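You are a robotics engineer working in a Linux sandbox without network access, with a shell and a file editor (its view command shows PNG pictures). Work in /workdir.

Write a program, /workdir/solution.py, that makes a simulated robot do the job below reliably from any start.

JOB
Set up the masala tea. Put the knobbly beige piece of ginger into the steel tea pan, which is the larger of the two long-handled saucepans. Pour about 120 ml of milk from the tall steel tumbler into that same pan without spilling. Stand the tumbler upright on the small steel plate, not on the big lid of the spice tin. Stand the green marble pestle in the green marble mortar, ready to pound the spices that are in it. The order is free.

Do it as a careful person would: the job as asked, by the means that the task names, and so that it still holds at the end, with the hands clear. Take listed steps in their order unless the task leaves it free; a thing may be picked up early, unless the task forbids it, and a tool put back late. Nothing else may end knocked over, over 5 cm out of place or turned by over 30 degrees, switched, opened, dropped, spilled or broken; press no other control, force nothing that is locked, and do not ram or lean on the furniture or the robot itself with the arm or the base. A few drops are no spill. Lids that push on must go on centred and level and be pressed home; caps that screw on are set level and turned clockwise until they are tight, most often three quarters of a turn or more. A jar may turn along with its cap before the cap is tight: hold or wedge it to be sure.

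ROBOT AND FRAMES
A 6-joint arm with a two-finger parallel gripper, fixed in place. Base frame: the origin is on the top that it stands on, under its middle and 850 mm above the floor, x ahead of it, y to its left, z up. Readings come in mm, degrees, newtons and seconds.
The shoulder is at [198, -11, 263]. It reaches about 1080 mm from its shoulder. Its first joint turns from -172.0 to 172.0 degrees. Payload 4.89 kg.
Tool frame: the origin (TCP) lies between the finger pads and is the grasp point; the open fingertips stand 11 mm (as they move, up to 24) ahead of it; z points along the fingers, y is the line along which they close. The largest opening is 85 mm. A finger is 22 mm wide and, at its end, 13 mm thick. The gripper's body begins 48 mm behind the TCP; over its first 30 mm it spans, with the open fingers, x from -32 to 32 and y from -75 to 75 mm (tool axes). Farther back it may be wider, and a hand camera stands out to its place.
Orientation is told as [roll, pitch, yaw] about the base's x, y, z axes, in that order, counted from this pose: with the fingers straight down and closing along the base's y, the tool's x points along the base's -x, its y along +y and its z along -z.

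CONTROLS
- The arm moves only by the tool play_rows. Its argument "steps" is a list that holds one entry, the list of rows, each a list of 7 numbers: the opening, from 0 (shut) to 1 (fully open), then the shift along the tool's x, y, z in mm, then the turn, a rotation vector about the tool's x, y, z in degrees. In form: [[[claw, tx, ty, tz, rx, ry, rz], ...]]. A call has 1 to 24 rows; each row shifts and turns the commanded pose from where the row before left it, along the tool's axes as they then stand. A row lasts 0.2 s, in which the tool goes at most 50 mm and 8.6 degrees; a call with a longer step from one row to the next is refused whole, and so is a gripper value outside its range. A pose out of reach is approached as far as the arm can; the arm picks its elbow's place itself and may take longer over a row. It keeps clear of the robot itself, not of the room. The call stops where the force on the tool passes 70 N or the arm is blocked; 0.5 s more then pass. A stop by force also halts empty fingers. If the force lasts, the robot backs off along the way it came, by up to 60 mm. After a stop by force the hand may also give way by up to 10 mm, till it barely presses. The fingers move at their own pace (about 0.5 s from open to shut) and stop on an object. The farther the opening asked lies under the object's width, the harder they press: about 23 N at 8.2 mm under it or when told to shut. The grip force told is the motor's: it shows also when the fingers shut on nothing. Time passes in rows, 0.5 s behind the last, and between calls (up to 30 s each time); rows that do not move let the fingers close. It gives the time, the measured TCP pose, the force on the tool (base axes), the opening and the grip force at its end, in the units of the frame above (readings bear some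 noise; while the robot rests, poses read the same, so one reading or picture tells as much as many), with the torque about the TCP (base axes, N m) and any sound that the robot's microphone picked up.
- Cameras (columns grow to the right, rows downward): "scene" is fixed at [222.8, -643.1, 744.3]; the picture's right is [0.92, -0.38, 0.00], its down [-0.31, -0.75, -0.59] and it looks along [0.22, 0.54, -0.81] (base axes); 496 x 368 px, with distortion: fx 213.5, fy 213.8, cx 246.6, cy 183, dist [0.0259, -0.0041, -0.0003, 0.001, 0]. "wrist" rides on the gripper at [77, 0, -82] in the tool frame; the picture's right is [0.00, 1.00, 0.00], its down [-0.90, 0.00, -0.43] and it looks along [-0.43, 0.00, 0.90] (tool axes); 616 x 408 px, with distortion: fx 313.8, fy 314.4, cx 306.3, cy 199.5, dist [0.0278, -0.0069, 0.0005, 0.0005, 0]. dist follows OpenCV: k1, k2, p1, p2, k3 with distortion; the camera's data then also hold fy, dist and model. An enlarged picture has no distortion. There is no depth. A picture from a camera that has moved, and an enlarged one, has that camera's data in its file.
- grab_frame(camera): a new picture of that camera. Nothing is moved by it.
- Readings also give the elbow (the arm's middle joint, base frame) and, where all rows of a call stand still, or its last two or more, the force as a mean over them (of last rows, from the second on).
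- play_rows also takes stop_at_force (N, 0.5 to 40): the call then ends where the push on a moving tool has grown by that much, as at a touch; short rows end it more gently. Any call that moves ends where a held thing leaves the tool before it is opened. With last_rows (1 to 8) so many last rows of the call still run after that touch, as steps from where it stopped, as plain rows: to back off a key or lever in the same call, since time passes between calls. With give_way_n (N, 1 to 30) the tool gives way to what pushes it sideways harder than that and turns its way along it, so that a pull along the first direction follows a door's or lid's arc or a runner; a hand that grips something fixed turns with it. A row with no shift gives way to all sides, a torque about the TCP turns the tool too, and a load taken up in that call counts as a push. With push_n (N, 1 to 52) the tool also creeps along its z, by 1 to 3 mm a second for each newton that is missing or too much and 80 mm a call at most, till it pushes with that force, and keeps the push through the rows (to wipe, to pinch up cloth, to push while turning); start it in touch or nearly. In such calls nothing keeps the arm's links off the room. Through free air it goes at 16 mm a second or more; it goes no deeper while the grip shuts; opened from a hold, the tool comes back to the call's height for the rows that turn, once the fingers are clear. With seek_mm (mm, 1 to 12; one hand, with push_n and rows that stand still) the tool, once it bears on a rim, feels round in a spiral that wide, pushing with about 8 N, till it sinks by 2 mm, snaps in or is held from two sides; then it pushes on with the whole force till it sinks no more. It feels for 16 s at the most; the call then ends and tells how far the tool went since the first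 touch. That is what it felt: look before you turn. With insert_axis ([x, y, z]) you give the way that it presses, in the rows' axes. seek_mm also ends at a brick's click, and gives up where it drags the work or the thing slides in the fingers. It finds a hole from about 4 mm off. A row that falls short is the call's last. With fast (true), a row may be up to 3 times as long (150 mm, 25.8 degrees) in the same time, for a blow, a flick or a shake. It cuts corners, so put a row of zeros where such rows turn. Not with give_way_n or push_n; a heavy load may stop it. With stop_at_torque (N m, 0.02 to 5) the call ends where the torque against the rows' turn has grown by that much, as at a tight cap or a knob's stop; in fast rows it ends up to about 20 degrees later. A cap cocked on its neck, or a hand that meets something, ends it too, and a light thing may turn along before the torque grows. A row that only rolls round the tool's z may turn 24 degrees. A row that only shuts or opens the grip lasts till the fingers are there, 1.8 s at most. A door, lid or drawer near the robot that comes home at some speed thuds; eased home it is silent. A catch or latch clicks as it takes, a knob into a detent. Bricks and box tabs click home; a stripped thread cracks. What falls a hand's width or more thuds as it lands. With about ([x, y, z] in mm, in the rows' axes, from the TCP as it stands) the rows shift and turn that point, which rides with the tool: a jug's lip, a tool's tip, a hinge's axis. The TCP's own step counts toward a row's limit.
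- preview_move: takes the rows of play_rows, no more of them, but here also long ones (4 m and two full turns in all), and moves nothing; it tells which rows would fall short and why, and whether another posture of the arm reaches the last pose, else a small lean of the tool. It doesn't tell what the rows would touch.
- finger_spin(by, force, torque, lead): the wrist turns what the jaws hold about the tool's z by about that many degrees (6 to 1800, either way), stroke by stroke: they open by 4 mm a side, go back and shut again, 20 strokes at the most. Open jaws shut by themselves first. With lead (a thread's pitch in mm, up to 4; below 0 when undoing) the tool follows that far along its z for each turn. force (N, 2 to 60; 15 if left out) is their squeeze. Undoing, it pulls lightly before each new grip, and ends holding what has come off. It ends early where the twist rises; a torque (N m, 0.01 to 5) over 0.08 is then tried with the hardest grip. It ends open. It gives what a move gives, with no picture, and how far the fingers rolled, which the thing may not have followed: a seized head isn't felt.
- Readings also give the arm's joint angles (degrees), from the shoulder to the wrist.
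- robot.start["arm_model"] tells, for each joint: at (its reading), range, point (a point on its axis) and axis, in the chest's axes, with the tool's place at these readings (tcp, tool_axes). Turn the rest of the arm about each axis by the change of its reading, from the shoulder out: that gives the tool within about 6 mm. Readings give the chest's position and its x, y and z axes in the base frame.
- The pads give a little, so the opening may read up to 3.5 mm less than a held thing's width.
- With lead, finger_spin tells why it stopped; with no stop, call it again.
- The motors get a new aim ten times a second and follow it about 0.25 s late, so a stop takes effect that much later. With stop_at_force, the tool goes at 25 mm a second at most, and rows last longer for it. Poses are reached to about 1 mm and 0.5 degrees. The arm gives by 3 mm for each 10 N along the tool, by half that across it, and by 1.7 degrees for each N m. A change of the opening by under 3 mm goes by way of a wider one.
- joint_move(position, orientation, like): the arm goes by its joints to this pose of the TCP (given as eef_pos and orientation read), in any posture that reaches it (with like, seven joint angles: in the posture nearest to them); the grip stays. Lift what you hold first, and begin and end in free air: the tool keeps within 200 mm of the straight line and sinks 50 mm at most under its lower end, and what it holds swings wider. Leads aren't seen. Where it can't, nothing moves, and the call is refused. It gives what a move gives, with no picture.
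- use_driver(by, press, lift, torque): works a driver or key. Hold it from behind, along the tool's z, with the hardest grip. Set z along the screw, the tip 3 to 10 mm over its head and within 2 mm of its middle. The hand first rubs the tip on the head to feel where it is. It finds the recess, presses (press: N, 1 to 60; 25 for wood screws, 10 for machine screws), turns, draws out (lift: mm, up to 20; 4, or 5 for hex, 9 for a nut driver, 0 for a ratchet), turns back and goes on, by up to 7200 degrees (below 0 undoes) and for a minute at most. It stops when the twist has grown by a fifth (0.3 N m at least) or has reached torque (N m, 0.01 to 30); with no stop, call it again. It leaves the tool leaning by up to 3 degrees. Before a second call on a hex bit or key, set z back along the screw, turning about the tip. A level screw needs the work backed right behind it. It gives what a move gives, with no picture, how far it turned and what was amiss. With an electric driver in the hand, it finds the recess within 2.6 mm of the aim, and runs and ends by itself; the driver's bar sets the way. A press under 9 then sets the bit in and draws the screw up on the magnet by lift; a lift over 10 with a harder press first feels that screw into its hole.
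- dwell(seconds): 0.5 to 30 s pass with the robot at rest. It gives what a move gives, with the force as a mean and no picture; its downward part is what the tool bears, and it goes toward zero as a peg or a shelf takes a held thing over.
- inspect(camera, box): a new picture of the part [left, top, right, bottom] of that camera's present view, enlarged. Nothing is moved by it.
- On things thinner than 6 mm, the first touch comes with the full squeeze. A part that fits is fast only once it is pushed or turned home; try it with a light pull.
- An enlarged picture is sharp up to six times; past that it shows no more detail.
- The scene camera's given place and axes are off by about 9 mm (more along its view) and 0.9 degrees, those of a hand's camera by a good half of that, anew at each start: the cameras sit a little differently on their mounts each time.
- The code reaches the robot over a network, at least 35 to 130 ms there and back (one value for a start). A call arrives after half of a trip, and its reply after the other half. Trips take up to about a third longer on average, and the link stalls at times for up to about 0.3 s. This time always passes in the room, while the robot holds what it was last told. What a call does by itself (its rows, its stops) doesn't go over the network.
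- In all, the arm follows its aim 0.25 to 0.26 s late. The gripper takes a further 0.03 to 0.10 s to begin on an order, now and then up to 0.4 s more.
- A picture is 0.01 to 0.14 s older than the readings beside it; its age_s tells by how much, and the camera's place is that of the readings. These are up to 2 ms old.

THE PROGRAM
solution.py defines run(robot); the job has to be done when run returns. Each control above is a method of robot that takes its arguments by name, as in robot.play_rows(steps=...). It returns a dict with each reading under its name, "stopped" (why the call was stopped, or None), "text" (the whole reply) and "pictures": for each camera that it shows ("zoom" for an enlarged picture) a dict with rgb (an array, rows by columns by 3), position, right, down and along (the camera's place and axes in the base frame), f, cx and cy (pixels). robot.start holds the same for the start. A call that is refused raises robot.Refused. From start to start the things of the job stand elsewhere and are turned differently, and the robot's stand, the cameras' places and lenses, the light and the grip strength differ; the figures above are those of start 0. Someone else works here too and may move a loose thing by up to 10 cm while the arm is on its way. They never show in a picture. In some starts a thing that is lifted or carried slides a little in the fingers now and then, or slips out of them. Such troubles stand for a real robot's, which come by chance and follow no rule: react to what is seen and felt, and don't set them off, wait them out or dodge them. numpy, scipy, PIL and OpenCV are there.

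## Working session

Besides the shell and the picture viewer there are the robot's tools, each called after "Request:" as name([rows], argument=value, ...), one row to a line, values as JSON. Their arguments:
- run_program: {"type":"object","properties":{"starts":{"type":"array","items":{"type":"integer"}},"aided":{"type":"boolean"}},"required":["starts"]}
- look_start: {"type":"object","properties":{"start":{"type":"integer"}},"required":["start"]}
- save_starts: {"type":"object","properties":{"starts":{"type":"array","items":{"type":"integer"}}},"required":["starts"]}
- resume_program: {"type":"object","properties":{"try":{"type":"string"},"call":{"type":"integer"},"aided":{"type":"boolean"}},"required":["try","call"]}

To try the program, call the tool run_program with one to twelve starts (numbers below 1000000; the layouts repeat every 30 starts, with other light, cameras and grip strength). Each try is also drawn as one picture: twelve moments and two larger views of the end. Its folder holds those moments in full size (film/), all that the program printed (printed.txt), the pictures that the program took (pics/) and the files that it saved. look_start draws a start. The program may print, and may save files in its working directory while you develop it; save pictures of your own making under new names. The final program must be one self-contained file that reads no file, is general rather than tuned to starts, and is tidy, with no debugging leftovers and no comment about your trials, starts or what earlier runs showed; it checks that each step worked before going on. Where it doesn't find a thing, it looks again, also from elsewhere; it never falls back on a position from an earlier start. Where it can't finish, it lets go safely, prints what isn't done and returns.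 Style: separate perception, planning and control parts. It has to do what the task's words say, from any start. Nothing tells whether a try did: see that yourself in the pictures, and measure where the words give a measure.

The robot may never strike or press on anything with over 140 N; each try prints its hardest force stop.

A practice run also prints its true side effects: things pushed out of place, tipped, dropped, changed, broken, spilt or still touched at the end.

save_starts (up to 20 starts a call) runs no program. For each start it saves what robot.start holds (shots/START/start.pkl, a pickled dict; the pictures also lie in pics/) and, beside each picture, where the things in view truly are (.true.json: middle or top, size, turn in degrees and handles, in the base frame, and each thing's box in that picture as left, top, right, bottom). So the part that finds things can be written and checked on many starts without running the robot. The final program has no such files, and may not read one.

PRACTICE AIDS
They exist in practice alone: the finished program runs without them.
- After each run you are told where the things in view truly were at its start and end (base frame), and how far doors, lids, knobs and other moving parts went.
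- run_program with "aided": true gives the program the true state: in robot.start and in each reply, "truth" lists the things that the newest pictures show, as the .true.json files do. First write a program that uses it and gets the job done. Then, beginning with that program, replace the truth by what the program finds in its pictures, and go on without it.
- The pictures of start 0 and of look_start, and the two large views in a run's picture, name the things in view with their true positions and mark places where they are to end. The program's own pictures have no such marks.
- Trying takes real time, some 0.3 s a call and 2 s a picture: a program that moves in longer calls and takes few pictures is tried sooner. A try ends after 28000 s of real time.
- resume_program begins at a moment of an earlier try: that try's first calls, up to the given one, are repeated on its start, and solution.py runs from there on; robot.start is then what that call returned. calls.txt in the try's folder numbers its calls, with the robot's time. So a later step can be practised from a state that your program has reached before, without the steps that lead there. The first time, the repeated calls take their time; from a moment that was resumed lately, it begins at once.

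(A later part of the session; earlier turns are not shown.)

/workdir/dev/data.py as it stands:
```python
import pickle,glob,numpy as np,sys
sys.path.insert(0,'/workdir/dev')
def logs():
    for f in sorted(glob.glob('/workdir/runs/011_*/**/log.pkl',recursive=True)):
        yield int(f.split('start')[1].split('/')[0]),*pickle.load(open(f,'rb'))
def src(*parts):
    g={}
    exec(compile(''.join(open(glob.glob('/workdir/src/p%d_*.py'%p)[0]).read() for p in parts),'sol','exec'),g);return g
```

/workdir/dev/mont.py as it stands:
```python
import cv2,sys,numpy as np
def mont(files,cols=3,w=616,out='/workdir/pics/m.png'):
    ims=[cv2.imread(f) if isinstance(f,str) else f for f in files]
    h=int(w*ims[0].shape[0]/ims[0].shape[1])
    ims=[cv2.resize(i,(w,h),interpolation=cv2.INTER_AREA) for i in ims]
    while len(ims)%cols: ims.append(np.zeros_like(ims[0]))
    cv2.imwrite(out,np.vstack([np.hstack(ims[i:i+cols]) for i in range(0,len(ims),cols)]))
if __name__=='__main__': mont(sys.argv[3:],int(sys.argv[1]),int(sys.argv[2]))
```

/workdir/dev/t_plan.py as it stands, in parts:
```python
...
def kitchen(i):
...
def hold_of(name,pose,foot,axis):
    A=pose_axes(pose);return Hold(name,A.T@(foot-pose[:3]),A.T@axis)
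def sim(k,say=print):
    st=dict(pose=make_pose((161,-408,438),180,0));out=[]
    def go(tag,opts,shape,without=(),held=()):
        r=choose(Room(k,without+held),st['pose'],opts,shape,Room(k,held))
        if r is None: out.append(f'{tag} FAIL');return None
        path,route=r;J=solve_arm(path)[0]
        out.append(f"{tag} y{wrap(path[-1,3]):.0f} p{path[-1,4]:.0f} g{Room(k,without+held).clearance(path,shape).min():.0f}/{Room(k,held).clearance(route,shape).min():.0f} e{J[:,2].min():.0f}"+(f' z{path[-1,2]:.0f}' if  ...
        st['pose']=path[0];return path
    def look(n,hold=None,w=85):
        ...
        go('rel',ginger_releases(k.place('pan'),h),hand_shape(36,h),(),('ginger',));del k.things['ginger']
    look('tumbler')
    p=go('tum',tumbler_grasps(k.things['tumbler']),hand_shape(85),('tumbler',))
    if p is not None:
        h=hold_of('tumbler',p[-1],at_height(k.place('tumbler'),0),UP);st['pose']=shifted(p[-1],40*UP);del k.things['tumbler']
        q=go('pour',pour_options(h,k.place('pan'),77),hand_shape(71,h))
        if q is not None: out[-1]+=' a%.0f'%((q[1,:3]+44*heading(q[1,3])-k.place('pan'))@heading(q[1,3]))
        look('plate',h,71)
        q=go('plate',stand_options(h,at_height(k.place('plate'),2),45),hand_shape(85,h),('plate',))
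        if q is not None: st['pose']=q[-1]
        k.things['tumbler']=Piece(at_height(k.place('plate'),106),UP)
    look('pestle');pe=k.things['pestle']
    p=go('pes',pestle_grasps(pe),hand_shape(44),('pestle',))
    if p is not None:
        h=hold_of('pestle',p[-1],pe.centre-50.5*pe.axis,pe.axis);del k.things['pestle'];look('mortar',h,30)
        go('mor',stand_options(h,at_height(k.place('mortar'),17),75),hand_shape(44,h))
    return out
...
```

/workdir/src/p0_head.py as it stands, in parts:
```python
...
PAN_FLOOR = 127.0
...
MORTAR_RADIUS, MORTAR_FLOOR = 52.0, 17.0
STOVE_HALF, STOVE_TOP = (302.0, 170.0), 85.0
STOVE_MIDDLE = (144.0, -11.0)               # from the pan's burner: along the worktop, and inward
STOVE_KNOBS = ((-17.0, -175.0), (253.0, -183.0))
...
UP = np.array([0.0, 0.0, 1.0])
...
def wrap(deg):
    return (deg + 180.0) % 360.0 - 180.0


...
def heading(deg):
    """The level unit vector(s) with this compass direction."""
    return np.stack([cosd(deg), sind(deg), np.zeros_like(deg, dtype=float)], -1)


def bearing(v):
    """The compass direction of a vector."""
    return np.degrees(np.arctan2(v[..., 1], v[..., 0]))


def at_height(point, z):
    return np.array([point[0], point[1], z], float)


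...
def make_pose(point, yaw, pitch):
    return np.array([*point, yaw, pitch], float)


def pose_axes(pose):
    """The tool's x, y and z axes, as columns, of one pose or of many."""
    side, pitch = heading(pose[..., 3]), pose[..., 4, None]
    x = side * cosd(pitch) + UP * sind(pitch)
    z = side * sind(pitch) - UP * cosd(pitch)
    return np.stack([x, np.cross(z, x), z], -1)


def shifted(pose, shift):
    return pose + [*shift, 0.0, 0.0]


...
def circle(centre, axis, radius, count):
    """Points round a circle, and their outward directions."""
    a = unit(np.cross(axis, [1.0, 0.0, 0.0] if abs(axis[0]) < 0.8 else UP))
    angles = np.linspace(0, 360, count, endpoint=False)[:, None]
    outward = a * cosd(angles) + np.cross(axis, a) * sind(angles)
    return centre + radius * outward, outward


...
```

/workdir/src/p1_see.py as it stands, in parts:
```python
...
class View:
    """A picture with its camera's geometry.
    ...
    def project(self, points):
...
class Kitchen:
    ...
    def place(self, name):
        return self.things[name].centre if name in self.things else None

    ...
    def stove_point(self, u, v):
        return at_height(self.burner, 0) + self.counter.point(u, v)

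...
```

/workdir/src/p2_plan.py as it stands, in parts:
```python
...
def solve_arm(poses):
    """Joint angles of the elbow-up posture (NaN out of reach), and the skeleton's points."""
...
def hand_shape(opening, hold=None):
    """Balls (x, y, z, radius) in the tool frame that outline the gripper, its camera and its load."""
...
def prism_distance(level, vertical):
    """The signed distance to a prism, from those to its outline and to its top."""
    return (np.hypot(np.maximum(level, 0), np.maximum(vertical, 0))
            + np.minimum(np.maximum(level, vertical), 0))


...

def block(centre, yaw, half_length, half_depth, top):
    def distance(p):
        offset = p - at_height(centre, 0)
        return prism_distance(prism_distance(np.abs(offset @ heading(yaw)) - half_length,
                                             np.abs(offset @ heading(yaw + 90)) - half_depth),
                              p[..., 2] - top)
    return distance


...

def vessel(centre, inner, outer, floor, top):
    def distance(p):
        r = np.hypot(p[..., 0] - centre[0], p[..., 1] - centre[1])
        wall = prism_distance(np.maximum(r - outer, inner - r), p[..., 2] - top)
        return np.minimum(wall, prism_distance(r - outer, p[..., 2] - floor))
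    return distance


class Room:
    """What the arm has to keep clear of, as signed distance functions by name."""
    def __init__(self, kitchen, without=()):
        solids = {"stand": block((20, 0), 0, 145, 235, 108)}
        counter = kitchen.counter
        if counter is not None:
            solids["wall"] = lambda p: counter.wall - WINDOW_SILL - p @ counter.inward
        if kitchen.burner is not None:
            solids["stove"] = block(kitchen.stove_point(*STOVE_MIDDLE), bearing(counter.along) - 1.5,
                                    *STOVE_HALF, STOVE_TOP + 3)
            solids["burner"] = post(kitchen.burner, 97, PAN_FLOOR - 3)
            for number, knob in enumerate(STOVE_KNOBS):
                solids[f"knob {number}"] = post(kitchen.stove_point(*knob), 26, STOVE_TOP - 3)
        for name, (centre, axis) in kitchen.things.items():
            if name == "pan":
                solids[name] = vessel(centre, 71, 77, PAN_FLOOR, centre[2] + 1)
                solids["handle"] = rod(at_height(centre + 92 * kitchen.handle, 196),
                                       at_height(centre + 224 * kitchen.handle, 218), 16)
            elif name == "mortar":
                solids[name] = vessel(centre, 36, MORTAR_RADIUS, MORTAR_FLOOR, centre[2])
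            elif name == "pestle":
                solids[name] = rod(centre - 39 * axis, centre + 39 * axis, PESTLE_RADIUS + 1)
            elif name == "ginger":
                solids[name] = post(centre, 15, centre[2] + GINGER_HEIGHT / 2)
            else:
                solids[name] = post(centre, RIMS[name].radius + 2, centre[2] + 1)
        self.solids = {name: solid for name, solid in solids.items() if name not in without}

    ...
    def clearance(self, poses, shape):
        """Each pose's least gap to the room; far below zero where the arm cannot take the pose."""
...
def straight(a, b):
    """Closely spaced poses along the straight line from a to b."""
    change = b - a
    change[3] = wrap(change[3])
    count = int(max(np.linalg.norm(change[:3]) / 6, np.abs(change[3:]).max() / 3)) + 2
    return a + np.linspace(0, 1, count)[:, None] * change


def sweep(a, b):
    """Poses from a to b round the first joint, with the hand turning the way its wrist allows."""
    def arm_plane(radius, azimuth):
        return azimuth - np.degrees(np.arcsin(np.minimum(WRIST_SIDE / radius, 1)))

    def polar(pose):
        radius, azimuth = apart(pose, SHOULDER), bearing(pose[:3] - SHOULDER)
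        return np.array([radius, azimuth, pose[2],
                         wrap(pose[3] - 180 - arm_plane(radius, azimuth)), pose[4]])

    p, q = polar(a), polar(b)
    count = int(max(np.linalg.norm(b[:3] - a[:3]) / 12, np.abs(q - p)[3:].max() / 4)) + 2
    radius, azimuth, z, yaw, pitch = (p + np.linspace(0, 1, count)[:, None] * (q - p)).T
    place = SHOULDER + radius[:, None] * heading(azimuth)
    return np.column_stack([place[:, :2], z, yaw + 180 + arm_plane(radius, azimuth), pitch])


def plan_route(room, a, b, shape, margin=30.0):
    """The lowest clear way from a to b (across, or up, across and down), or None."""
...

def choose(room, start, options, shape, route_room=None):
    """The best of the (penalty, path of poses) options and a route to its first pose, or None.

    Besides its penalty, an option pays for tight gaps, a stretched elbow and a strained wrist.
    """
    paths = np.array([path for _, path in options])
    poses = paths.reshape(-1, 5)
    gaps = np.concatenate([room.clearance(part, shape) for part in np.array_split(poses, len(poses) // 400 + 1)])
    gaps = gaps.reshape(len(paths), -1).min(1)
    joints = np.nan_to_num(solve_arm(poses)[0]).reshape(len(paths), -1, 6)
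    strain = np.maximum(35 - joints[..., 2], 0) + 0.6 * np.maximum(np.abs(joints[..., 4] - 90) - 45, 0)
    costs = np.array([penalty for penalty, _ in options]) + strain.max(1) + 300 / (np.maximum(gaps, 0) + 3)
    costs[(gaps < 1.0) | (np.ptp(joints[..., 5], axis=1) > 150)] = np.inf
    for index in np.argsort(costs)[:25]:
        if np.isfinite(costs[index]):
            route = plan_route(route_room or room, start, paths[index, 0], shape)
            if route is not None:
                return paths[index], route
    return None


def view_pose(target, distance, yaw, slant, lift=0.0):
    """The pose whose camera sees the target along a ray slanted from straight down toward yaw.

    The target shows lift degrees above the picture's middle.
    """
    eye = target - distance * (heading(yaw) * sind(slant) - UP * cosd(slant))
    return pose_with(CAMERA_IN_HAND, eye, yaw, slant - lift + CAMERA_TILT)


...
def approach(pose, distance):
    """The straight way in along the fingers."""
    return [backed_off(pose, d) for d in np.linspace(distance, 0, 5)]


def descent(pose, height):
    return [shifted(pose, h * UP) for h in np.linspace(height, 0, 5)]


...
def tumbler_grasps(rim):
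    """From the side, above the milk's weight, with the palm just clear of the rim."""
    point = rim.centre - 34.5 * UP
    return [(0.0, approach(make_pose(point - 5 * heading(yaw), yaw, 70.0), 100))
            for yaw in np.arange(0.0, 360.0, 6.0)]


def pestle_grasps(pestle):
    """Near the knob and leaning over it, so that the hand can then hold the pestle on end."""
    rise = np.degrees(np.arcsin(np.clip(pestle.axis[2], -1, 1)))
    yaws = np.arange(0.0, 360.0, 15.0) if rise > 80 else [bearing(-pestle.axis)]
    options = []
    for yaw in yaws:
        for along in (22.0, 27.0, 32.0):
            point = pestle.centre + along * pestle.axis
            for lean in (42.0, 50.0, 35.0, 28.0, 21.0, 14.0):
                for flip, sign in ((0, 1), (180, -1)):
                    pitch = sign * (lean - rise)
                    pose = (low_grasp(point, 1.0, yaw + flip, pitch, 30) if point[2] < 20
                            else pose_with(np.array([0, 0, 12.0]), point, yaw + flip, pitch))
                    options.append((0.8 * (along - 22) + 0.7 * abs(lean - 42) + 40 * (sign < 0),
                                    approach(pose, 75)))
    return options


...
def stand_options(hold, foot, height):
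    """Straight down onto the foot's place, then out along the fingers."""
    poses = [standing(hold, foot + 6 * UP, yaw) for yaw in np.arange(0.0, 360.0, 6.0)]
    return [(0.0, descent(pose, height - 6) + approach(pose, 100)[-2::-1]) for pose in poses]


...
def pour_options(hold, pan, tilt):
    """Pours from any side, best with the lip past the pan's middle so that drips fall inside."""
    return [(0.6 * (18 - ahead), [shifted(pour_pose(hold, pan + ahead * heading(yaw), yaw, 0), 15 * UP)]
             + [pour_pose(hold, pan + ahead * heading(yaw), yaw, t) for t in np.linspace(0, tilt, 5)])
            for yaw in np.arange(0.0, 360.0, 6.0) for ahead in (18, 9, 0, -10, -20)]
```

```bash
cd /workdir; python3 - <<'E'
p='src/p2_plan.py';s=open(p).read()
a=s.index('def choose');b=s.index('def view_pose')
s=s[:a]+'''def rank(room, options, shape):
    """The clear paths among the (penalty, path of poses) options, the best first.

    Besides its penalty, an option pays for tight gaps, a stretched elbow and a strained wrist.
    """
    paths = np.array([path for _, path in options])
    poses = paths.reshape(-1, 5)
    gaps = np.concatenate([room.clearance(part, shape) for part in np.array_split(poses, len(poses) // 400 + 1)])
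    gaps = gaps.reshape(len(paths), -1).min(1)
    joints = np.nan_to_num(solve_arm(poses)[0]).reshape(len(paths), -1, 6)
    strain = np.maximum(35 - joints[..., 2], 0) + 0.6 * np.maximum(np.abs(joints[..., 4] - 90) - 45, 0)
    costs = np.array([penalty for penalty, _ in options]) + strain.max(1) + 300 / (np.maximum(gaps, 0) + 3)
    clear = (gaps > 1.0) & (np.ptp(joints[..., 5], axis=1) < 150)
    return [paths[index] for index in np.argsort(costs) if clear[index]]


'''+s[b:]
s=s.replace("yaw, 70.0), 100))","yaw, 80.0), 100))")
s=s.replace('''                    options.append((0.8 * (along - 22) + 0.7 * abs(lean - 42) + 40 * (sign < 0),
                                    approach(pose, 75)))
''','''                    penalty = 0.8 * (along - 22) + 0.7 * abs(lean - 42) + 40 * (sign < 0)
                    options += [(penalty, approach(pose, 75)), (penalty + 3, descent(pose, 75))]
''')
s=s.replace("descent(pose, height - 6) + approach(pose, 100)[-2::-1])","descent(pose, height - 6) + approach(pose, 100)[-2::-1])")
open(p,'w').write(s)
p='dev/t_plan.py';s=open(p).read()
s=s.replace("def sim(k","""def choose(room,start,opts,shape,rr=None,rs=None):
    for path in rank(room,opts,shape)[:25]:
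        r=plan_route(rr or room,start,path[0],shape if rs is None else rs)
        if r is not None: return path,r
def sim(k""")
s=s.replace("def go(tag,opts,shape,without=(),held=()):","def go(tag,opts,shape,without=(),held=(),rs=None):").replace("opts,shape,Room(k,held))","opts,shape,Room(k,held),rs)").replace("clearance(route,shape)","clearance(route,shape if rs is None else rs)")
s=s.replace("hand_shape(85,h),('plate',))","hand_shape(85),rs=hand_shape(72,h))").replace("hand_shape(44,h))","hand_shape(44),rs=hand_shape(30,h))").replace("77)","76)")
open(p,'w').write(s)
E
python3 dev/t_plan.py | sed 's/gin .*| tum/tum/'
```

```text
0 tum y18 p80 g31/46 e119 | pour FAIL | plate y72 p80 g39/34 e110 | pes y156 p35 g54/50 e39 | mor y144 p-55 g23/39 e134 6
1 tum y42 p80 g35/33 e98 | pour FAIL | plate y60 p80 g38/34 e114 | pes y-17 p42 g52/41 e123 | mor y78 p-48 g22/40 e118 6
2 tum y108 p80 g60/47 e78 | pour FAIL | plate y60 p80 g32/34 e114 | pes y55 p42 g19/41 e80 | mor y30 p-48 g22/36 e93 6
3 tum y90 p80 g59/46 e81 | pour FAIL | plate y90 p80 g39/33 e112 | pes FAIL 6
4 tum y138 p80 g60/36 e92 | pour FAIL | plate y144 p80 g39/34 e115 | pes FAIL 7
5 tum y108 p80 g61/45 e80 | pour FAIL | plate y72 p80 g35/34 e99 | pes y-26 p42 g45/41 e114 | mor y84 p-48 g22/42 e113 7
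6 tum y138 p80 g62/36 e89 | pour FAIL | plate y90 p80 g39/34 e133 | pes FAIL 8
7 tum y60 p80 g54/36 e81 | pour FAIL | plate y90 p80 g39/34 e107 | pes FAIL 6
8 tum y60 p80 g55/36 e77 | pour FAIL | plate y72 p80 g39/34 e111 | pes FAIL 6
9 tum y42 p80 g55/41 e102 | pour y42 p4 g12/34 e26 a18 | plate y72 p80 g39/34 e117 | pes y110 p35 g62/50 e37 | mor y-120 p-55 g23/49 e74 7
10 tum y132 p80 g62/37 e91 | pour FAIL | plate y150 p80 g39/34 e115 | pes FAIL 9
11 tum y84 p80 g60/31 e62 | pour FAIL | plate y72 p80 g39/34 e114 | pes y110 p42 g50/50 e34 | mor y84 p-48 g22/46 e122 7
12 tum y138 p80 g60/32 e96 | pour FAIL | plate y120 p80 g39/34 e117 | pes y-158 p42 g46/48 e40 | mor y144 p-48 g22/49 e122 9
13 tum y42 p80 g42/41 e99 | pour FAIL | plate y90 p80 g39/34 e123 | pes y28 p21 g18/41 e98 | mor y-126 p-69 g25/49 e45 7
14 tum y90 p80 g61/49 e78 | pour FAIL | plate y72 p80 g39/33 e121 | pes FAIL 7
15 tum y90 p80 g62/50 e70 | pour FAIL | plate y72 p80 g39/33 e107 | pes y-106 p42 g17/21 e115 | mor y72 p-48 g22/42 e96 7
16 tum y102 p80 g61/48 e79 | pour FAIL | plate y66 p80 g39/33 e105 | pes FAIL 7
17 tum y84 p80 g61/31 e79 | pour FAIL | plate y60 p80 g39/34 e113 | pes y57 p42 g11/43 e53 | mor y0 p-48 g32/41 e63 8
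18 tum y66 p80 g59/35 e82 | pour FAIL | plate y72 p80 g39/34 e119 | pes FAIL 7
19 tum y96 p80 g62/48 e72 | pour FAIL | plate y66 p80 g39/34 e107 | pes FAIL 7
20 tum y42 p80 g43/41 e104 | pour y42 p4 g12/34 e26 a18 | plate y78 p80 g39/34 e116 | pes FAIL 7
21 tum y36 p80 g30/45 e112 | pour y42 p4 g12/34 e26 a18 | plate y60 p80 g39/34 e118 | pes FAIL 8
22 tum y90 p80 g61/47 e47 | pour FAIL | plate y72 p80 g39/33 e113 | pes y16 p42 g52/41 e119 | mor y72 p-48 g22/43 e99 8
23 tum y96 p80 g47/49 e80 | pour FAIL | plate y66 p80 g39/34 e104 | pes y-21 p42 g21/41 e134 | mor y-132 p-48 g22/49 e66 8
24 tum FAIL | pes y135 p28 g61/41 e42 | mor y-120 p-62 g24/49 e48 8
25 tum y96 p80 g62/43 e79 | pour FAIL | plate y66 p80 g33/34 e109 | pes y133 p35 g18/31 e58 | mor y90 p-55 g23/49 e117 10
26 tum y132 p80 g62/32 e86 | pour FAIL | plate y162 p80 g32/23 e110 | pes y-149 p35 g45/45 e36 | mor y144 p-55 g23/48 e128 11
27 tum y78 p80 g57/31 e90 | pour y42 p4 g12/34 e26 a18 | plate y72 p80 g39/33 e116 | pes y21 p42 g19/38 e113 | mor y84 p-48 g22/49 e121 9
28 tum y42 p80 g53/41 e89 | pour FAIL | plate y72 p80 g39/34 e106 | pes FAIL 11
29 tum y156 p80 g46/40 e84 | pour FAIL | plate y72 p80 g39/34 e113 | pes y109 p42 g10/34 e42 | mor y0 p-48 g22/41 e55 9
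```

```bash
cd /workdir; cat > dev/t_dbg.py <<'E'
from t_plan import *
k=kitchen(3);pe=k.things['pestle'];print(pe,k.place('mortar'),k.stove_point(144-299,-11-165))
def why(k,path,shape,without):
    R=Room(k,without);J,arm=solve_arm(np.array(path));o=[]
    hand=np.array(path)[:,None,:3]+np.einsum("nij,mj->nmi",pose_axes(np.array(path)),shape[:,:3])
    for n,s in R.solids.items():
        d=s(hand)-shape[:,3]
        if d.min()<12: o.append((n,round(d.min()),shape[d.min(0).argmin()]))
    return o,J[[0,-1]].tolist() and J[[0,1,-1]].round(),R.clearance(np.array(path),shape)
for pen,path in pestle_grasps(pe):
    if pen<30 and path[0][0]==path[-1][0]: print(round(pen),path[-1],*why(k,path,hand_shape(44),('pestle',))[::2])
k=kitchen(0);p=tumbler_grasps(k.things['tumbler'])[0][1];h=hold_of('tumbler',p[-1],at_height(k.place('tumbler'),0),UP)
for pen,path in pour_options(h,k.place('pan'),76):
    if pen==0 and wrap(path[0][3])%12==0 and -30<wrap(path[0][3])<80: print(path[-1],*why(k,path,hand_shape(71,h),('tumbler',)))
E
python3 dev/t_dbg.py | tr -d '\n' | sed 's/\] *\([0-9]* \[\)/]\n\1/g; s/\]\[/]\n[/g' | cut -c1-260
```

```text
Piece(centre=array([ 562., -513.,   15.]), axis=array([ 0., -1.,  0.])) [ 497. -493.   54.]
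 [ 593. -531.    0.]
3 [ 562. -538.   27.   91.   42.]
 [('stove', -5, array([ 14.,  54., -28.,   1.])), ('mortar', -7, array([  0., -35.,  22.,   0.]))]
 [-2. -4. -6. -7. -7.]
9 [ 562. -538.   26.   91.   50.]
 [('stove', -4, array([11., 35., 10.,  0.])), ('mortar', -7, array([ 11., -35.,  10.,   0.]))]
 [-3. -4. -5. -7. -7.]
8 [ 562. -538.   28.   91.   35.]
 [('stove', -9, array([ 14.,  66., -50.,   2.])), ('mortar', -7, array([  0., -35.,  22.,   0.]))]
 [-3. -4. -7. -8. -9.]
13 [ 562. -538.   28.   91.   28.]
 [('stove', -11, array([ 14.,  66., -50.,   2.])), ('mortar', -7, array([ 11., -35.,  10.,   0.]))]
 [ -3.  -4.  -6. -11. -11.]
18 [ 562. -537.   28.   91.   21.]
 [('stove', -14, array([ 14.,  54., -28.,   1.])), ('mortar', -7, array([ 11., -35.,  10.,   0.]))]
 [ -2.  -4.  -5. -11. -14.]
23 [ 562. -536.   28.   91.   14.]
 [('stove', -17, array([ 14.,  54., -28.,   1.])), ('mortar', -8, array([ 11., -35.,  22.,   0.]))]
 [ -2.  -4.  -5. -12. -17.]
7 [ 563. -543.   27.   91.   42.]
 [('stove', -3, array([11., 35., 10.,  0.])), ('mortar', -5, array([ 11., -35.,  22.,   0.]))]
 [-2. -3. -5. -5. -5.]
13 [ 563. -543.   26.   91.   50.]
 [('stove', -4, array([ 0., 35., 22.,  0.])), ('mortar', -7, array([  0., -35.,  22.,   0.]))]
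 [-1000.    -4.    -5.    -7.    -7.]
12 [ 563. -543.   28.   91.   35.]
 [('stove', -6, array([ 14.,  66., -50.,   2.])), ('mortar', -6, array([ 11., -35.,  22.,   0.]))]
 [-1. -3. -3. -6. -6.]
17 [ 563. -543.   28.   91.   28.]
 [('stove', -10, array([ 14.,  66., -50.,   2.])), ('mortar', -7, array([ 11., -35.,  22.,   0.]))]
 [  0.  -4.  -4.  -7. -10.]
22 [ 563. -542.   28.   91.   21.]
 [('stove', -10, array([ 14.,  54., -28.,   1.])), ('mortar', -7, array([ 11., -35.,  22.,   0.]))]
 [ -2.  -4.  -5. -10. -10.]
27 [ 562. -541.   28.   91.   14.]
 [('stove', -14, array([ 14.,  54., -28.,   1.])), ('mortar', -7, array([ 11., -35.,  22.,   0.]))]
 [ -4.  -5.  -7. -12. -14.]
11 [ 563. -548.   27.   91.   42.]
 [('stove', -5, array([11., 35., 22.,  0.])), ('mortar', -7, array([ 11., -35.,  22.,   0.]))]
 [ 1. -5. -5. -7. -7.]
17 [ 563. -548.   26.   91.   50.]
 [('stove', -5, array([11., 35., 22.,  0.])), ('mortar', -8, array([ 11., -35.,  22.,   0.]))]
 [-1000. -1000. -1000. -1000. -1000.]
16 [ 563. -548.   28.   91.   35.]
 [('stove', -4, array([11., 35., 22.,  0.])), ('mortar', -7, array([ 11., -35.,  22.,   0.]))]
 [ 2. -4. -4. -7. -7.]
21 [ 563. -548.   28.   91.   28.]
 [('stove', -7, array([ 14.,  66., -50.,   2.])), ('mortar', -6, array([ 11., -35.,  22.,   0.]))]
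 [ 1. -3. -3. -6. -7.]
26 [ 563. -547.   28.   91.   21.]
 [('stove', -10, array([ 14.,  66., -50.,   2.])), ('mortar', -5, array([ 11., -35.,  22.,   0.]))]
 [ -2.  -2.  -5.  -7. -10.]
[ 801. -516.  273.    0.    4.]
 []
 [[-56.  58.  68. 199.  35. 165.]
 [-56.  60.  68. 200.  35. 165.]
 [-44.  nan  nan  nan  87. 136.]]
 [   34.    24.    25.    20.    12. -1000.]
[ 802. -522.  273.   12.    4.]
 []
 [[-58.  61.  60. 184.  22. 154.]
 [-58.  63.  60. 185.  22. 154.]
 [-44.  nan  nan  nan  87. 124.]]
 [   34.    24.    25.    20.    12. -1000.]
[ 803. -527.  273.   24.    4.]
 []
 [[-59.  61.  56. 150.  12. 124.]
 [-59.  62.  56. 152.  12. 124.]
 [-45.  nan  nan  nan  86. 111.]]
 [   34.    24.    25.    20.    12. -1000.]
[ 806. -531.  273.   36.    4.]
 []
 [[-59.  64.  33.  70.  11.  62.]
 [-59.  65.  35.  72.  11.  62.]
 [-45.  nan  nan  nan  86.  99.]]
 [-1000. -1000.    25.    20. -1000. -1000.]
[ 810. -536.  273.   48.    4.]
 []
 [[-59.  nan  nan  nan  19.  30.]
 [-59.  nan  nan  nan  19.  30.]
 [-45.  nan  nan  nan  86.  87.]]
 [-1000. -1000. -1000. -1000. -1000. -1000.]
[ 814. -539.  273.   60.    4.]
 []
 [[-57.  nan  nan  nan  29.  19.]
 [-57.  nan  nan  nan  29.  19.]
 [-45.  nan  nan  nan  86.  75.]]
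 [-1000. -1000. -1000. -1000. -1000. -1000.]
[ 819. -541.  273.   72.    4.]
 []
 [[-56.  nan  nan  nan  39.  13.]
 [-56.  nan  nan  nan  39.  13.]
 [-45.  nan  nan  nan  86.  63.]]
 [-1000. -1000. -1000. -1000. -1000. -1000.]
[ 803. -506.  273.  336.    4.]
 []
 [[-49.  54.  78. 211.  65. 175.]
 [-49.  55.  78. 212.  65. 175.]
 [-43.  65.  15.  84.  89. 161.]]
 [-1000. -1000.    25.    20.    12.    15.]
[ 802. -511.  273.  348.    4.]
 []
 [[-53.  55.  74. 207.  49. 171.]
 [-53.  57.  74. 208.  49. 171.]
 [-44.  67.  12.  82.  88. 148.]]
 [-1000. -1000.    25.    20.    12. -1000.]
```

```bash
cd /workdir; cat > dev/t_ov.py <<'E'
from t_plan import *
import cv2
from mont import mont
def hand_axes(d):
    M=np.array([d['right'],d['down'],d['along']]);C=np.array([[0,1,0],[-.9029,0,-.4299],[-.4299,0,.9029]]);return M.T@C
M={37:[0.7,3,-2.3,.31,.41,-.56],34:[-2.1,-1.3,4,-.15,-.05,.12],51:[2.1,7.3,7.8,-.28,.1,-.05]}
ims=[]
for n,st,log in logs():
    if n not in M: continue
    k=kitchen(n%30)
    for i in ((7,3,1) if n==37 else (7,) if n==34 else (9,7)):
        d=log[i][1];v=View(d,hand_axes(d),np.array(M[n]));S=1 if i>3 else 3
        im=cv2.cvtColor(np.clip((np.asarray(d['rgb'])/255.)**.6*255,0,255).astype(np.uint8),cv2.COLOR_RGB2BGR);im=cv2.resize(im,None,fx=S,fy=S,interpolation=cv2.INTER_CUBIC)
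        def pl(P,c): cv2.polylines(im,[((v.project(np.array(P))+.5)*S*8).astype(np.int32)],True,c,1,cv2.LINE_AA,3)
        c=k.stove_point(*STOVE_MIDDLE);a=bearing(k.counter.along)-2
        for z,col in((85,(0,0,255)),(30,(255,0,0))):
            pl([c+x*299*heading(a)+y*165*heading(a+90)+z*UP for x,y in [(-1,t) for t in np.linspace(1,-1,20)]+[(t,-1) for t in np.linspace(-1,1,30)]],col)
        for kn in STOVE_KNOBS: pl(circle(k.stove_point(*kn)+60*UP,UP,22,20)[0],(0,255,255))
        if S>1:
            q=((v.project(k.place('pestle'))+.5)*S).astype(int);x0=np.clip(q[0]-308,0,im.shape[1]-616);y0=np.clip(q[1]-205,0,im.shape[0]-411);im=im[y0:y0+411,x0:x0+616]
        ims.append(im)
mont(ims,3,616)
E
python3 dev/t_ov.py
```

```text
(no output)
```

View /workdir/pics/m.png

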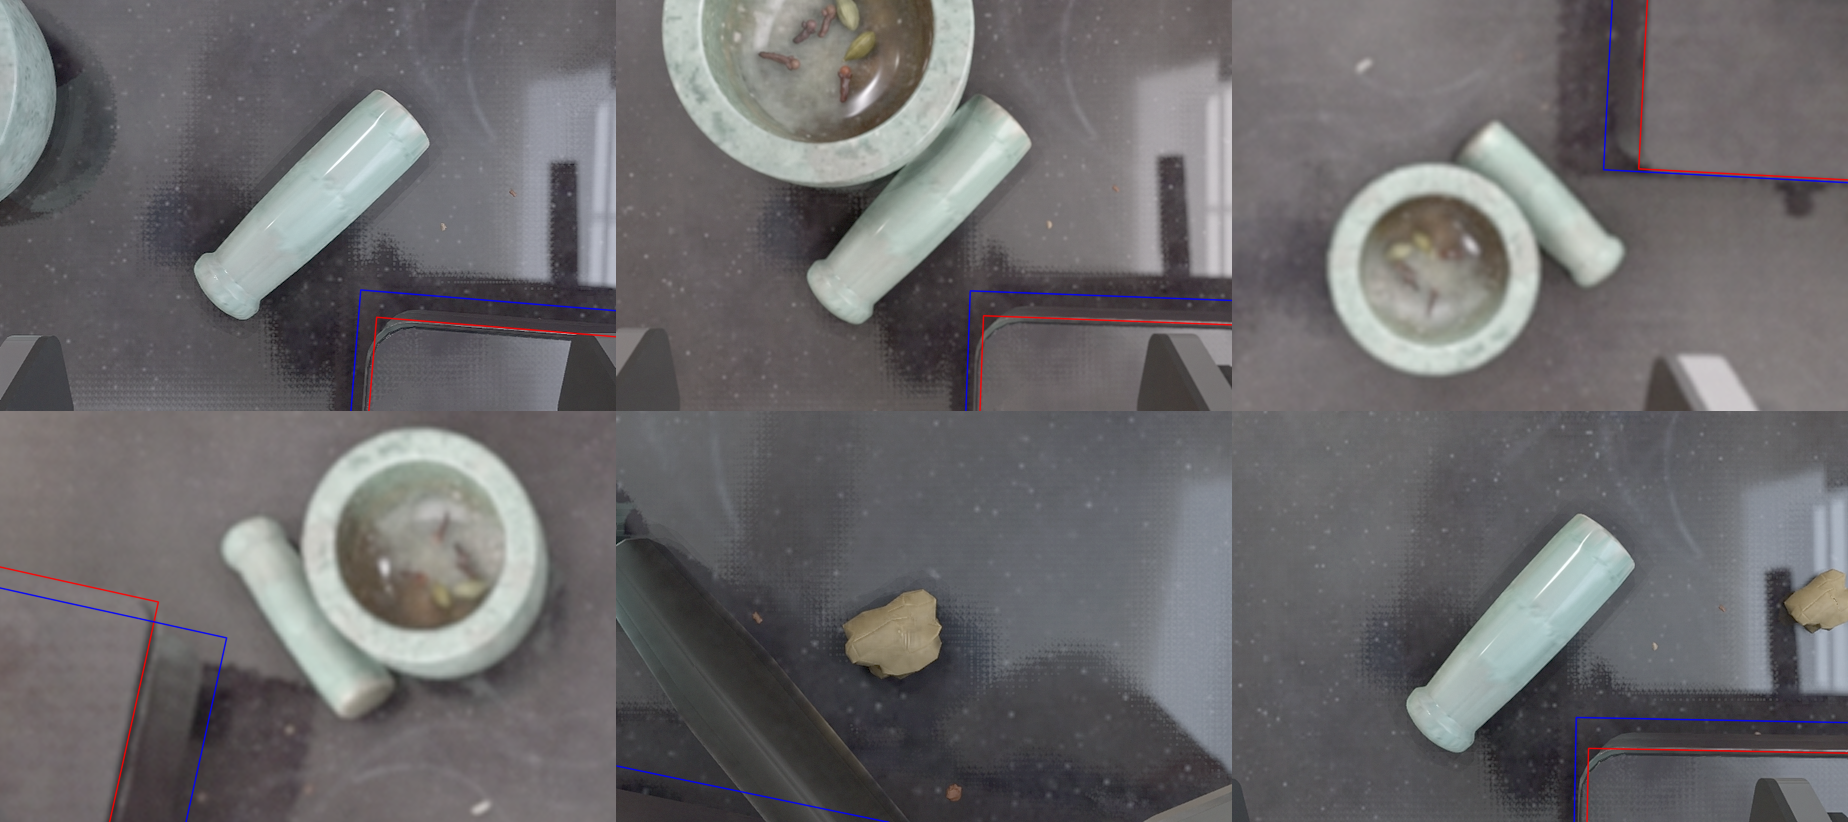

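```bash
cd /workdir; python3 - <<'E'
p='src/p2_plan.py';s=open(p).read()
s=s.replace('''def block(centre, yaw, half_length, half_depth, top):
    def distance(p):
        offset = p - at_height(centre, 0)
        return prism_distance(prism_distance(np.abs(offset @ heading(yaw)) - half_length,
                                             np.abs(offset @ heading(yaw + 90)) - half_depth),
                              p[..., 2] - top)
    return distance
''','''def block(centre, yaw, half_length, half_depth, top, corner=14.0):
    def distance(p):
        offset = p - at_height(centre, 0)
        level = prism_distance(np.abs(offset @ heading(yaw)) - half_length + corner,
                               np.abs(offset @ heading(yaw + 90)) - half_depth + corner) - corner
        return prism_distance(level, p[..., 2] - top)
    return distance
''')
s=s.replace('''def vessel(centre, inner, outer, floor, top):
    def distance(p):
        r = np.hypot(p[..., 0] - centre[0], p[..., 1] - centre[1])
        wall = prism_distance(np.maximum(r - outer, inner - r), p[..., 2] - top)
        return np.minimum(wall, prism_distance(r - outer, p[..., 2] - floor))
''','''def vessel(rim, inner, outer, floor):
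    """A round vessel that narrows toward the worktop."""
    def distance(p):
        r = np.hypot(p[..., 0] - rim[0], p[..., 1] - rim[1])
        outside = r - outer + 0.45 * np.clip(24 - p[..., 2], 0, 24)
        wall = prism_distance(np.maximum(outside, inner - r), p[..., 2] - rim[2])
        return np.minimum(wall, prism_distance(outside, p[..., 2] - floor))
''')
s=s.replace("vessel(centre, 71, 77, PAN_FLOOR, centre[2] + 1)","vessel(centre, 71, 77, PAN_FLOOR)").replace("vessel(centre, 36, MORTAR_RADIUS, MORTAR_FLOOR, centre[2])","vessel(centre, 36, MORTAR_RADIUS, MORTAR_FLOOR)")
s=s.replace("bearing(counter.along) - 1.5,\n                                    *STOVE_HALF, STOVE_TOP + 3)","bearing(counter.along) - 2,\n                                    *STOVE_HALF, STOVE_TOP + 1)")
s=s.replace("for along in (22.0, 27.0, 32.0):","for along in (22.0, 27.0, 32.0, 37.0, 41.0):")
s=s.replace('''    return [(0.0, approach(make_pose(point - 5 * heading(yaw), yaw, 80.0), 100))
            for yaw in np.arange(0.0, 360.0, 6.0)]''','''    return [(2 * (80 - pitch), approach(make_pose(point - 5 * heading(yaw), yaw, pitch), distance))
            for yaw in np.arange(0.0, 360.0, 6.0) for pitch, distance in ((80, 100), (75, 90), (70, 80))]''')
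s=s.replace('''    radius, azimuth, z, yaw, pitch = (p + np.linspace(0, 1, count)[:, None] * (q - p)).T
''','''    share = np.linspace(0, 1, count)
    radius, azimuth, z, yaw, pitch = (p + share[:, None] * (q - p)).T
    if (p[3] + 90) * (q[3] + 90) < 0:       # level fingers would line up with the wrist's axis
        pitch -= np.maximum(pitch - 66, 0) * np.minimum(4 * np.minimum(share, 1 - share), 1)
''')
s=s.replace("np.abs(q - p)[3:].max() / 4)) + 2","np.abs(q - p)[3:].max() / 3)) + 2")
open(p,'w').write(s)
p='src/p0_head.py';s=open(p).read()
s=s.replace("(302.0, 170.0)","(299.0, 165.0)")
open(p,'w').write(s)
p='dev/t_plan.py';s=open(p).read()
s=s.replace("pestle_grasps(pe),hand_shape(44)","pestle_grasps(pe),hand_shape(39)").replace("),76)","),74)").replace("'pan'),76)","'pan'),74)")
s=s.replace("h=hold_of('pestle',p[-1],pe.centre-50.5*pe.axis,pe.axis);","out[-1]+=' s%.0f'%((p[-1,:3]-pe.centre)@pe.axis);h=hold_of('pestle',p[-1],pe.centre-50.5*pe.axis,pe.axis);")
open(p,'w').write(s)
E
python3 dev/t_plan.py | sed 's/gin .*| tum/tum/'
```

```text
0 tum y18 p80 g31/46 e119 | pour FAIL | plate y72 p80 g39/34 e110 | pes y156 p35 g54/49 e39 s25 | mor y144 p-55 g23/39 e134 10
1 tum y42 p80 g35/32 e98 | pour y-6 p6 g14/31 e24 a9 | plate y60 p80 g38/34 e114 | pes y-17 p42 g52/39 e123 s25 | mor y78 p-48 g22/40 e118 5
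2 tum y108 p80 g61/47 e78 | pour y-6 p6 g14/31 e24 a9 | plate y60 p80 g32/34 e114 | pes y55 p42 g20/39 e80 s25 | mor y30 p-48 g22/36 e93 5
3 tum y90 p80 g59/49 e81 | pour y-6 p6 g14/31 e24 a9 | plate y90 p80 g39/33 e112 | pes y91 p28 g7/36 e38 s44 | mor y-120 p-62 g43/48 e46 5
4 tum y138 p80 g60/36 e92 | pour y42 p6 g14/31 e29 a9 | plate y144 p80 g39/34 e115 | pes y136 p42 g8/10 e42 s35 | mor y48 p-48 g32/41 e41 4
5 tum y108 p80 g61/46 e80 | pour y-6 p6 g14/26 e24 a9 | plate y72 p80 g35/34 e99 | pes y-26 p42 g47/39 e114 s25 | mor y84 p-48 g22/42 e113 4
6 tum y138 p80 g62/36 e89 | pour y42 p6 g14/31 e29 a9 | plate y90 p80 g39/34 e133 | pes y136 p42 g8/10 e42 s35 | mor y36 p-48 g32/46 e39 5
7 tum y60 p80 g54/36 e81 | pour y-6 p6 g14/31 e24 a9 | plate y90 p80 g39/34 e107 | pes y91 p28 g7/36 e38 s44 | mor y-120 p-62 g43/48 e46 5
8 tum y60 p80 g55/36 e77 | pour y-6 p6 g14/31 e24 a9 | plate y72 p80 g39/34 e111 | pes y91 p28 g7/32 e38 s44 | mor y-120 p-62 g43/48 e46 5
9 tum y42 p80 g55/44 e102 | pour y-6 p6 g13/35 e43 a18 | plate y72 p80 g39/34 e117 | pes y110 p35 g62/49 e37 s25 | mor y-120 p-55 g23/49 e74 5
10 tum y132 p80 g62/37 e91 | pour y42 p6 g14/31 e29 a9 | plate y150 p80 g39/34 e115 | pes y136 p42 g8/10 e42 s35 | mor y144 p-48 g32/49 e130 4
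11 tum y84 p80 g60/31 e62 | pour y-6 p6 g14/31 e24 a9 | plate y72 p80 g39/34 e114 | pes y110 p42 g51/49 e34 s25 | mor y84 p-48 g22/46 e122 4
12 tum y138 p80 g60/32 e96 | pour y42 p6 g14/31 e29 a9 | plate y120 p80 g39/34 e117 | pes y-158 p42 g46/48 e40 s25 | mor y144 p-48 g22/49 e122 4
13 tum y42 p80 g42/32 e99 | pour y-6 p6 g14/31 e24 a9 | plate y90 p80 g39/34 e123 | pes y28 p21 g18/41 e98 s24 | mor y-126 p-69 g25/49 e45 5
14 tum y90 p80 g62/50 e78 | pour y-6 p6 g14/31 e24 a9 | plate y72 p80 g39/33 e121 | pes y91 p42 g8/10 e31 s35 | mor y-132 p-48 g32/49 e61 5
15 tum y90 p80 g62/50 e70 | pour y-6 p6 g14/31 e24 a9 | plate y72 p80 g39/33 e107 | pes y-106 p42 g17/21 e115 s25 | mor y72 p-48 g22/42 e96 5
16 tum y102 p80 g61/46 e79 | pour y-6 p6 g14/31 e24 a9 | plate y66 p80 g39/33 e105 | pes y91 p28 g7/32 e38 s44 | mor y-120 p-62 g43/48 e46 4
17 tum y84 p80 g61/31 e79 | pour y-6 p6 g14/31 e24 a9 | plate y60 p80 g39/34 e113 | pes y57 p42 g10/41 e54 s30 | mor y0 p-48 g27/41 e63 4
18 tum y66 p80 g59/35 e82 | pour y-6 p6 g14/31 e24 a9 | plate y60 p80 g39/34 e128 | pes y91 p42 g8/10 e31 s35 | mor y-132 p-48 g32/49 e77 5
19 tum y96 p80 g62/49 e72 | pour y-6 p6 g14/31 e24 a9 | plate y66 p80 g39/34 e107 | pes y91 p42 g8/10 e31 s35 | mor y-132 p-48 g32/49 e91 5
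20 tum y42 p80 g43/44 e104 | pour y-6 p6 g13/35 e43 a18 | plate y78 p80 g39/34 e116 | pes y91 p42 g8/32 e35 s35 | mor y-132 p-48 g32/49 e73 5
21 tum y36 p80 g32/45 e112 | pour y-6 p6 g13/35 e43 a18 | plate y60 p80 g39/34 e118 | pes y91 p42 g8/34 e35 s35 | mor y-132 p-48 g32/49 e94 6
22 tum y90 p80 g61/50 e47 | pour y-6 p6 g14/31 e24 a9 | plate y72 p80 g39/33 e113 | pes y16 p42 g52/39 e119 s25 | mor y72 p-48 g22/43 e99 5
23 tum y96 p80 g50/43 e80 | pour y-6 p6 g14/31 e24 a9 | plate y66 p80 g39/34 e104 | pes y-21 p42 g21/39 e134 s25 | mor y-132 p-48 g22/49 e66 4
24 tum FAIL | pes y135 p28 g61/41 e42 s25 | mor y-120 p-62 g24/49 e48 8
25 tum y96 p80 g62/43 e79 | pour y-6 p6 g14/31 e24 a9 | plate y66 p80 g33/34 e109 | pes y133 p42 g16/21 e46 s25 | mor y0 p-48 g22/40 e46 5
26 tum y132 p80 g62/32 e86 | pour y42 p6 g14/31 e29 a9 | plate y162 p80 g32/23 e110 | pes y-149 p35 g45/45 e36 s25 | mor y144 p-55 g23/48 e128 5
27 tum y78 p80 g59/36 e90 | pour y-6 p6 g13/35 e43 a18 | plate y72 p80 g39/33 e116 | pes y21 p42 g19/38 e113 s25 | mor y84 p-48 g22/49 e121 4
28 tum y42 p80 g53/41 e89 | pour y-6 p6 g14/31 e24 a9 | plate y72 p80 g39/34 e106 | pes FAIL 8
29 tum y156 p80 g46/40 e84 | pour y-6 p6 g14/31 e24 a9 | plate y72 p80 g39/34 e113 | pes y109 p42 g19/41 e42 s25 | mor y0 p-48 g22/41 e55 5
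```

```bash
cd /workdir; cat > dev/t_dbg.py <<'E'
from t_plan import *
def why(k,path,shape,without):
    path=np.array(path);R=Room(k,without);J,arm=solve_arm(path);o=[]
    hand=path[:,None,:3]+np.einsum("nij,mj->nmi",pose_axes(path),shape[:,:3])
    for n,s in R.solids.items():
        d=s(hand)-shape[:,3]
        if d.min()<10: o.append((n,round(d.min()),shape[d.min(0).argmin()].round().tolist()))
    c=R.clearance(path,shape);i=c.argmin()
    return f'{o} at {i}/{len(path)} J{J[i].round().tolist()} c{c.min():.0f}'
k=kitchen(24);print(k.things['tumbler'].centre,k.place('mortar'))
for pen,path in tumbler_grasps(k.things['tumbler']):
    if pen in(0,20) and path[0][3]%18==0 and path[0][3]<190: print(path[-1],why(k,path,hand_shape(85),('tumbler',)))
k=kitchen(28);print(k.things['pestle'],k.place('cup'))
for pen,path in pestle_grasps(k.things['pestle'])[:24:1]:
    if path[0][0]==path[-1][0]: print(round(pen),path[-1],why(k,path,hand_shape(39),('pestle',)))
k=kitchen(0);p=rank(Room(k,('tumbler',)),tumbler_grasps(k.things['tumbler']),hand_shape(85))[0];h=hold_of('tumbler',p[-1],at_height(k.place('tumbler'),0),UP)
q=rank(Room(k,('tumbler',)),pour_options(h,k.place('pan'),74),hand_shape(71,h))[0]
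a=shifted(p[-1],40*UP);print(why(k,straight(a,shifted(a,220*UP)),hand_shape(71,h),('tumbler',)));print(why(k,sweep(shifted(a,220*UP),q[0]),hand_shape(71,h),('tumbler',)))
print(solve_arm(sweep(shifted(a,220*UP),q[0]))[0][::4])
E
python3 dev/t_dbg.py
```

```text
[ 267. -224.  104.] [ 367. -519.   54.]
[ 262. -224.   70.    0.   80.] [('stand', -59, [0.0, 0.0, -97.0, 48.0])] at 0/5 J[-152.0, 33.0, 151.0, 105.0, 62.0, 5.0] c-1000
[ 262. -224.   70.    0.   70.] [('stand', -46, [0.0, 0.0, -97.0, 48.0])] at 3/5 J[-137.0, 29.0, 161.0, 126.0, 50.0, 18.0] c-1000
[ 262. -226.   70.   18.   80.] [('stand', -34, [-14.0, -74.0, -61.0, 2.0])] at 2/5 J[-127.0, 35.0, 141.0, 98.0, 56.0, 7.0] c-34
[ 262. -226.   70.   18.   70.] [('stand', -23, [0.0, 0.0, -97.0, 48.0])] at 3/5 J[-122.0, 27.0, 148.0, 110.0, 53.0, 16.0] c-23
[ 263. -227.   70.   36.   80.] [('stand', -18, [-14.0, -74.0, -61.0, 2.0])] at 3/5 J[-112.0, 38.0, 131.0, 90.0, 58.0, 6.0] c-18
[ 263. -227.   70.   36.   70.] [('stand', -14, [-14.0, -69.0, -87.0, 2.0])] at 4/5 J[-109.0, 31.0, 138.0, 103.0, 57.0, 14.0] c-14
[ 264. -228.   70.   54.   80.] [('stand', 5, [0.0, -74.0, -61.0, 2.0])] at 4/5 J[-100.0, 40.0, 123.0, 85.0, 64.0, 5.0] c5
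[ 264. -228.   70.   54.   70.] [('stand', 5, [-14.0, -74.0, -61.0, 2.0])] at 4/5 J[-99.0, 33.0, 128.0, 94.0, 65.0, 10.0] c5
[ 265. -229.   70.   72.   80.] [] at 4/5 J[-90.0, 43.0, 115.0, 78.0, 72.0, 3.0] c23
[ 265. -229.   70.   72.   70.] [] at 4/5 J[-90.0, 36.0, 120.0, 87.0, 73.0, 6.0] c22
[ 267. -229.   70.   90.   80.] [] at 3/5 J[-82.0, 46.0, 104.0, 71.0, 82.0, 1.0] c19
[ 267. -229.   70.   90.   70.] [] at 4/5 J[-81.0, 39.0, 114.0, 83.0, 82.0, 3.0] c43
[ 269. -229.   70.  108.   80.] [] at 4/5 J[-73.0, 47.0, 104.0, 71.0, 91.0, -0.0] c-2
[ 269. -229.   70.  108.   70.] [] at 4/5 J[-73.0, 41.0, 109.0, 80.0, 91.0, -0.0] c40
[ 270. -228.   70.  126.   80.] [] at 3/5 J[-64.0, 49.0, 97.0, 66.0, 100.0, -2.0] c15
[ 270. -228.   70.  126.   70.] [] at 4/5 J[-65.0, 41.0, 107.0, 79.0, 100.0, -4.0] c49
[ 271. -227.   70.  144.   80.] [] at 4/5 J[-56.0, 48.0, 102.0, 71.0, 110.0, -4.0] c49
[ 271. -227.   70.  144.   70.] [] at 4/5 J[-57.0, 41.0, 108.0, 80.0, 110.0, -7.0] c51
[ 272. -226.   70.  162.   80.] [] at 0/5 J[-44.0, 52.0, 87.0, 60.0, 116.0, -5.0] c18
[ 272. -226.   70.  162.   70.] [] at 0/5 J[-46.0, 43.0, 97.0, 73.0, 116.0, -10.0] c40
[ 272. -224.   70.  180.   80.] [] at 4/5 J[-42.0, 45.0, 111.0, 79.0, 131.0, -9.0] c19
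[ 272. -224.   70.  180.   70.] [] at 4/5 J[-43.0, 38.0, 117.0, 91.0, 130.0, -18.0] c21
Piece(centre=array([ 565., -438.,   15.]), axis=array([1., 1., 0.])) [ 495. -226.   30.]
3 [ 578. -416.   27. -121.   42.] [('handle', -14, [0.0, 0.0, -165.0, 48.0])] at 0/5 J[-36.0, 44.0, 96.0, 144.0, 132.0, -97.0] c-14
43 [ 578. -416.   27.   59.  -42.] [('handle', -14, [0.0, 0.0, -165.0, 48.0])] at 0/5 J[-36.0, 44.0, 96.0, 144.0, 132.0, 83.0] c-14
9 [ 578. -417.   26. -121.   50.] [('handle', -7, [0.0, 0.0, -165.0, 48.0])] at 0/5 J[-34.0, 46.0, 95.0, 145.0, 140.0, -95.0] c-7
49 [ 578. -417.   26.   59.  -50.] [('handle', -7, [0.0, 0.0, -165.0, 48.0])] at 4/5 J[-34.0, 55.0, 94.0, 152.0, 140.0, 85.0] c-1000
8 [ 578. -416.   28. -121.   35.] [('handle', -16, [0.0, 0.0, -165.0, 48.0])] at 1/5 J[-38.0, 43.0, 96.0, 145.0, 125.0, -99.0] c-16
48 [ 578. -416.   28.   59.  -35.] [('handle', -16, [0.0, 0.0, -165.0, 48.0])] at 1/5 J[-38.0, 43.0, 96.0, 145.0, 125.0, 81.0] c-16
13 [ 578. -417.   28. -121.   28.] [('handle', -16, [0.0, 0.0, -200.0, 48.0])] at 4/5 J[-41.0, 48.0, 96.0, 149.0, 118.0, -101.0] c-22
53 [ 578. -417.   28.   59.  -28.] [('handle', -16, [0.0, 0.0, -200.0, 48.0])] at 4/5 J[-41.0, 48.0, 96.0, 149.0, 118.0, 79.0] c-22
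18 [ 577. -418.   28. -121.   21.] [('handle', -9, [0.0, 0.0, -200.0, 48.0])] at 4/5 J[-43.0, 46.0, 96.0, 147.0, 111.0, -103.0] c-17
58 [ 577. -418.   28.   59.  -21.] [('handle', -9, [0.0, 0.0, -200.0, 48.0])] at 4/5 J[-43.0, 46.0, 96.0, 147.0, 111.0, 77.0] c-17
23 [ 577. -418.   28. -121.   14.] [('handle', 6, [0.0, 0.0, -200.0, 48.0])] at 4/5 J[-46.0, 45.0, 96.0, 145.0, 104.0, -105.0] c-1
63 [ 577. -418.   28.   59.  -14.] [('handle', 6, [0.0, 0.0, -200.0, 48.0])] at 4/5 J[-46.0, 45.0, 96.0, 145.0, 104.0, 75.0] c-1
[] at 1/38 J[-99.0, 34.0, 125.0, 90.0, 29.0, 18.0] c50
[] at 13/41 J[-84.0, 15.0, 116.0, 104.0, 11.0, 62.0] c-1000
[[-99.   7. 117.  55.  29.  18.]
 [-94.  10. 115.  61.  23.  25.]
 [-90.  12. 114.  72.  17.  35.]
 [-85.  14. 116.  95.  12.  55.]
 [-80.  21. 117. 137.  10.  89.]
 [-76.  32. 112. 177.  12. 124.]
 [-72.  39. 104. 196.  17. 144.]
 [-68.  44.  96. 203.  22. 155.]
 [-64.  48.  89. 206.  29. 161.]
 [-60.  52.  81. 206.  35. 165.]
 [-56.  56.  73. 204.  41. 168.]]
```

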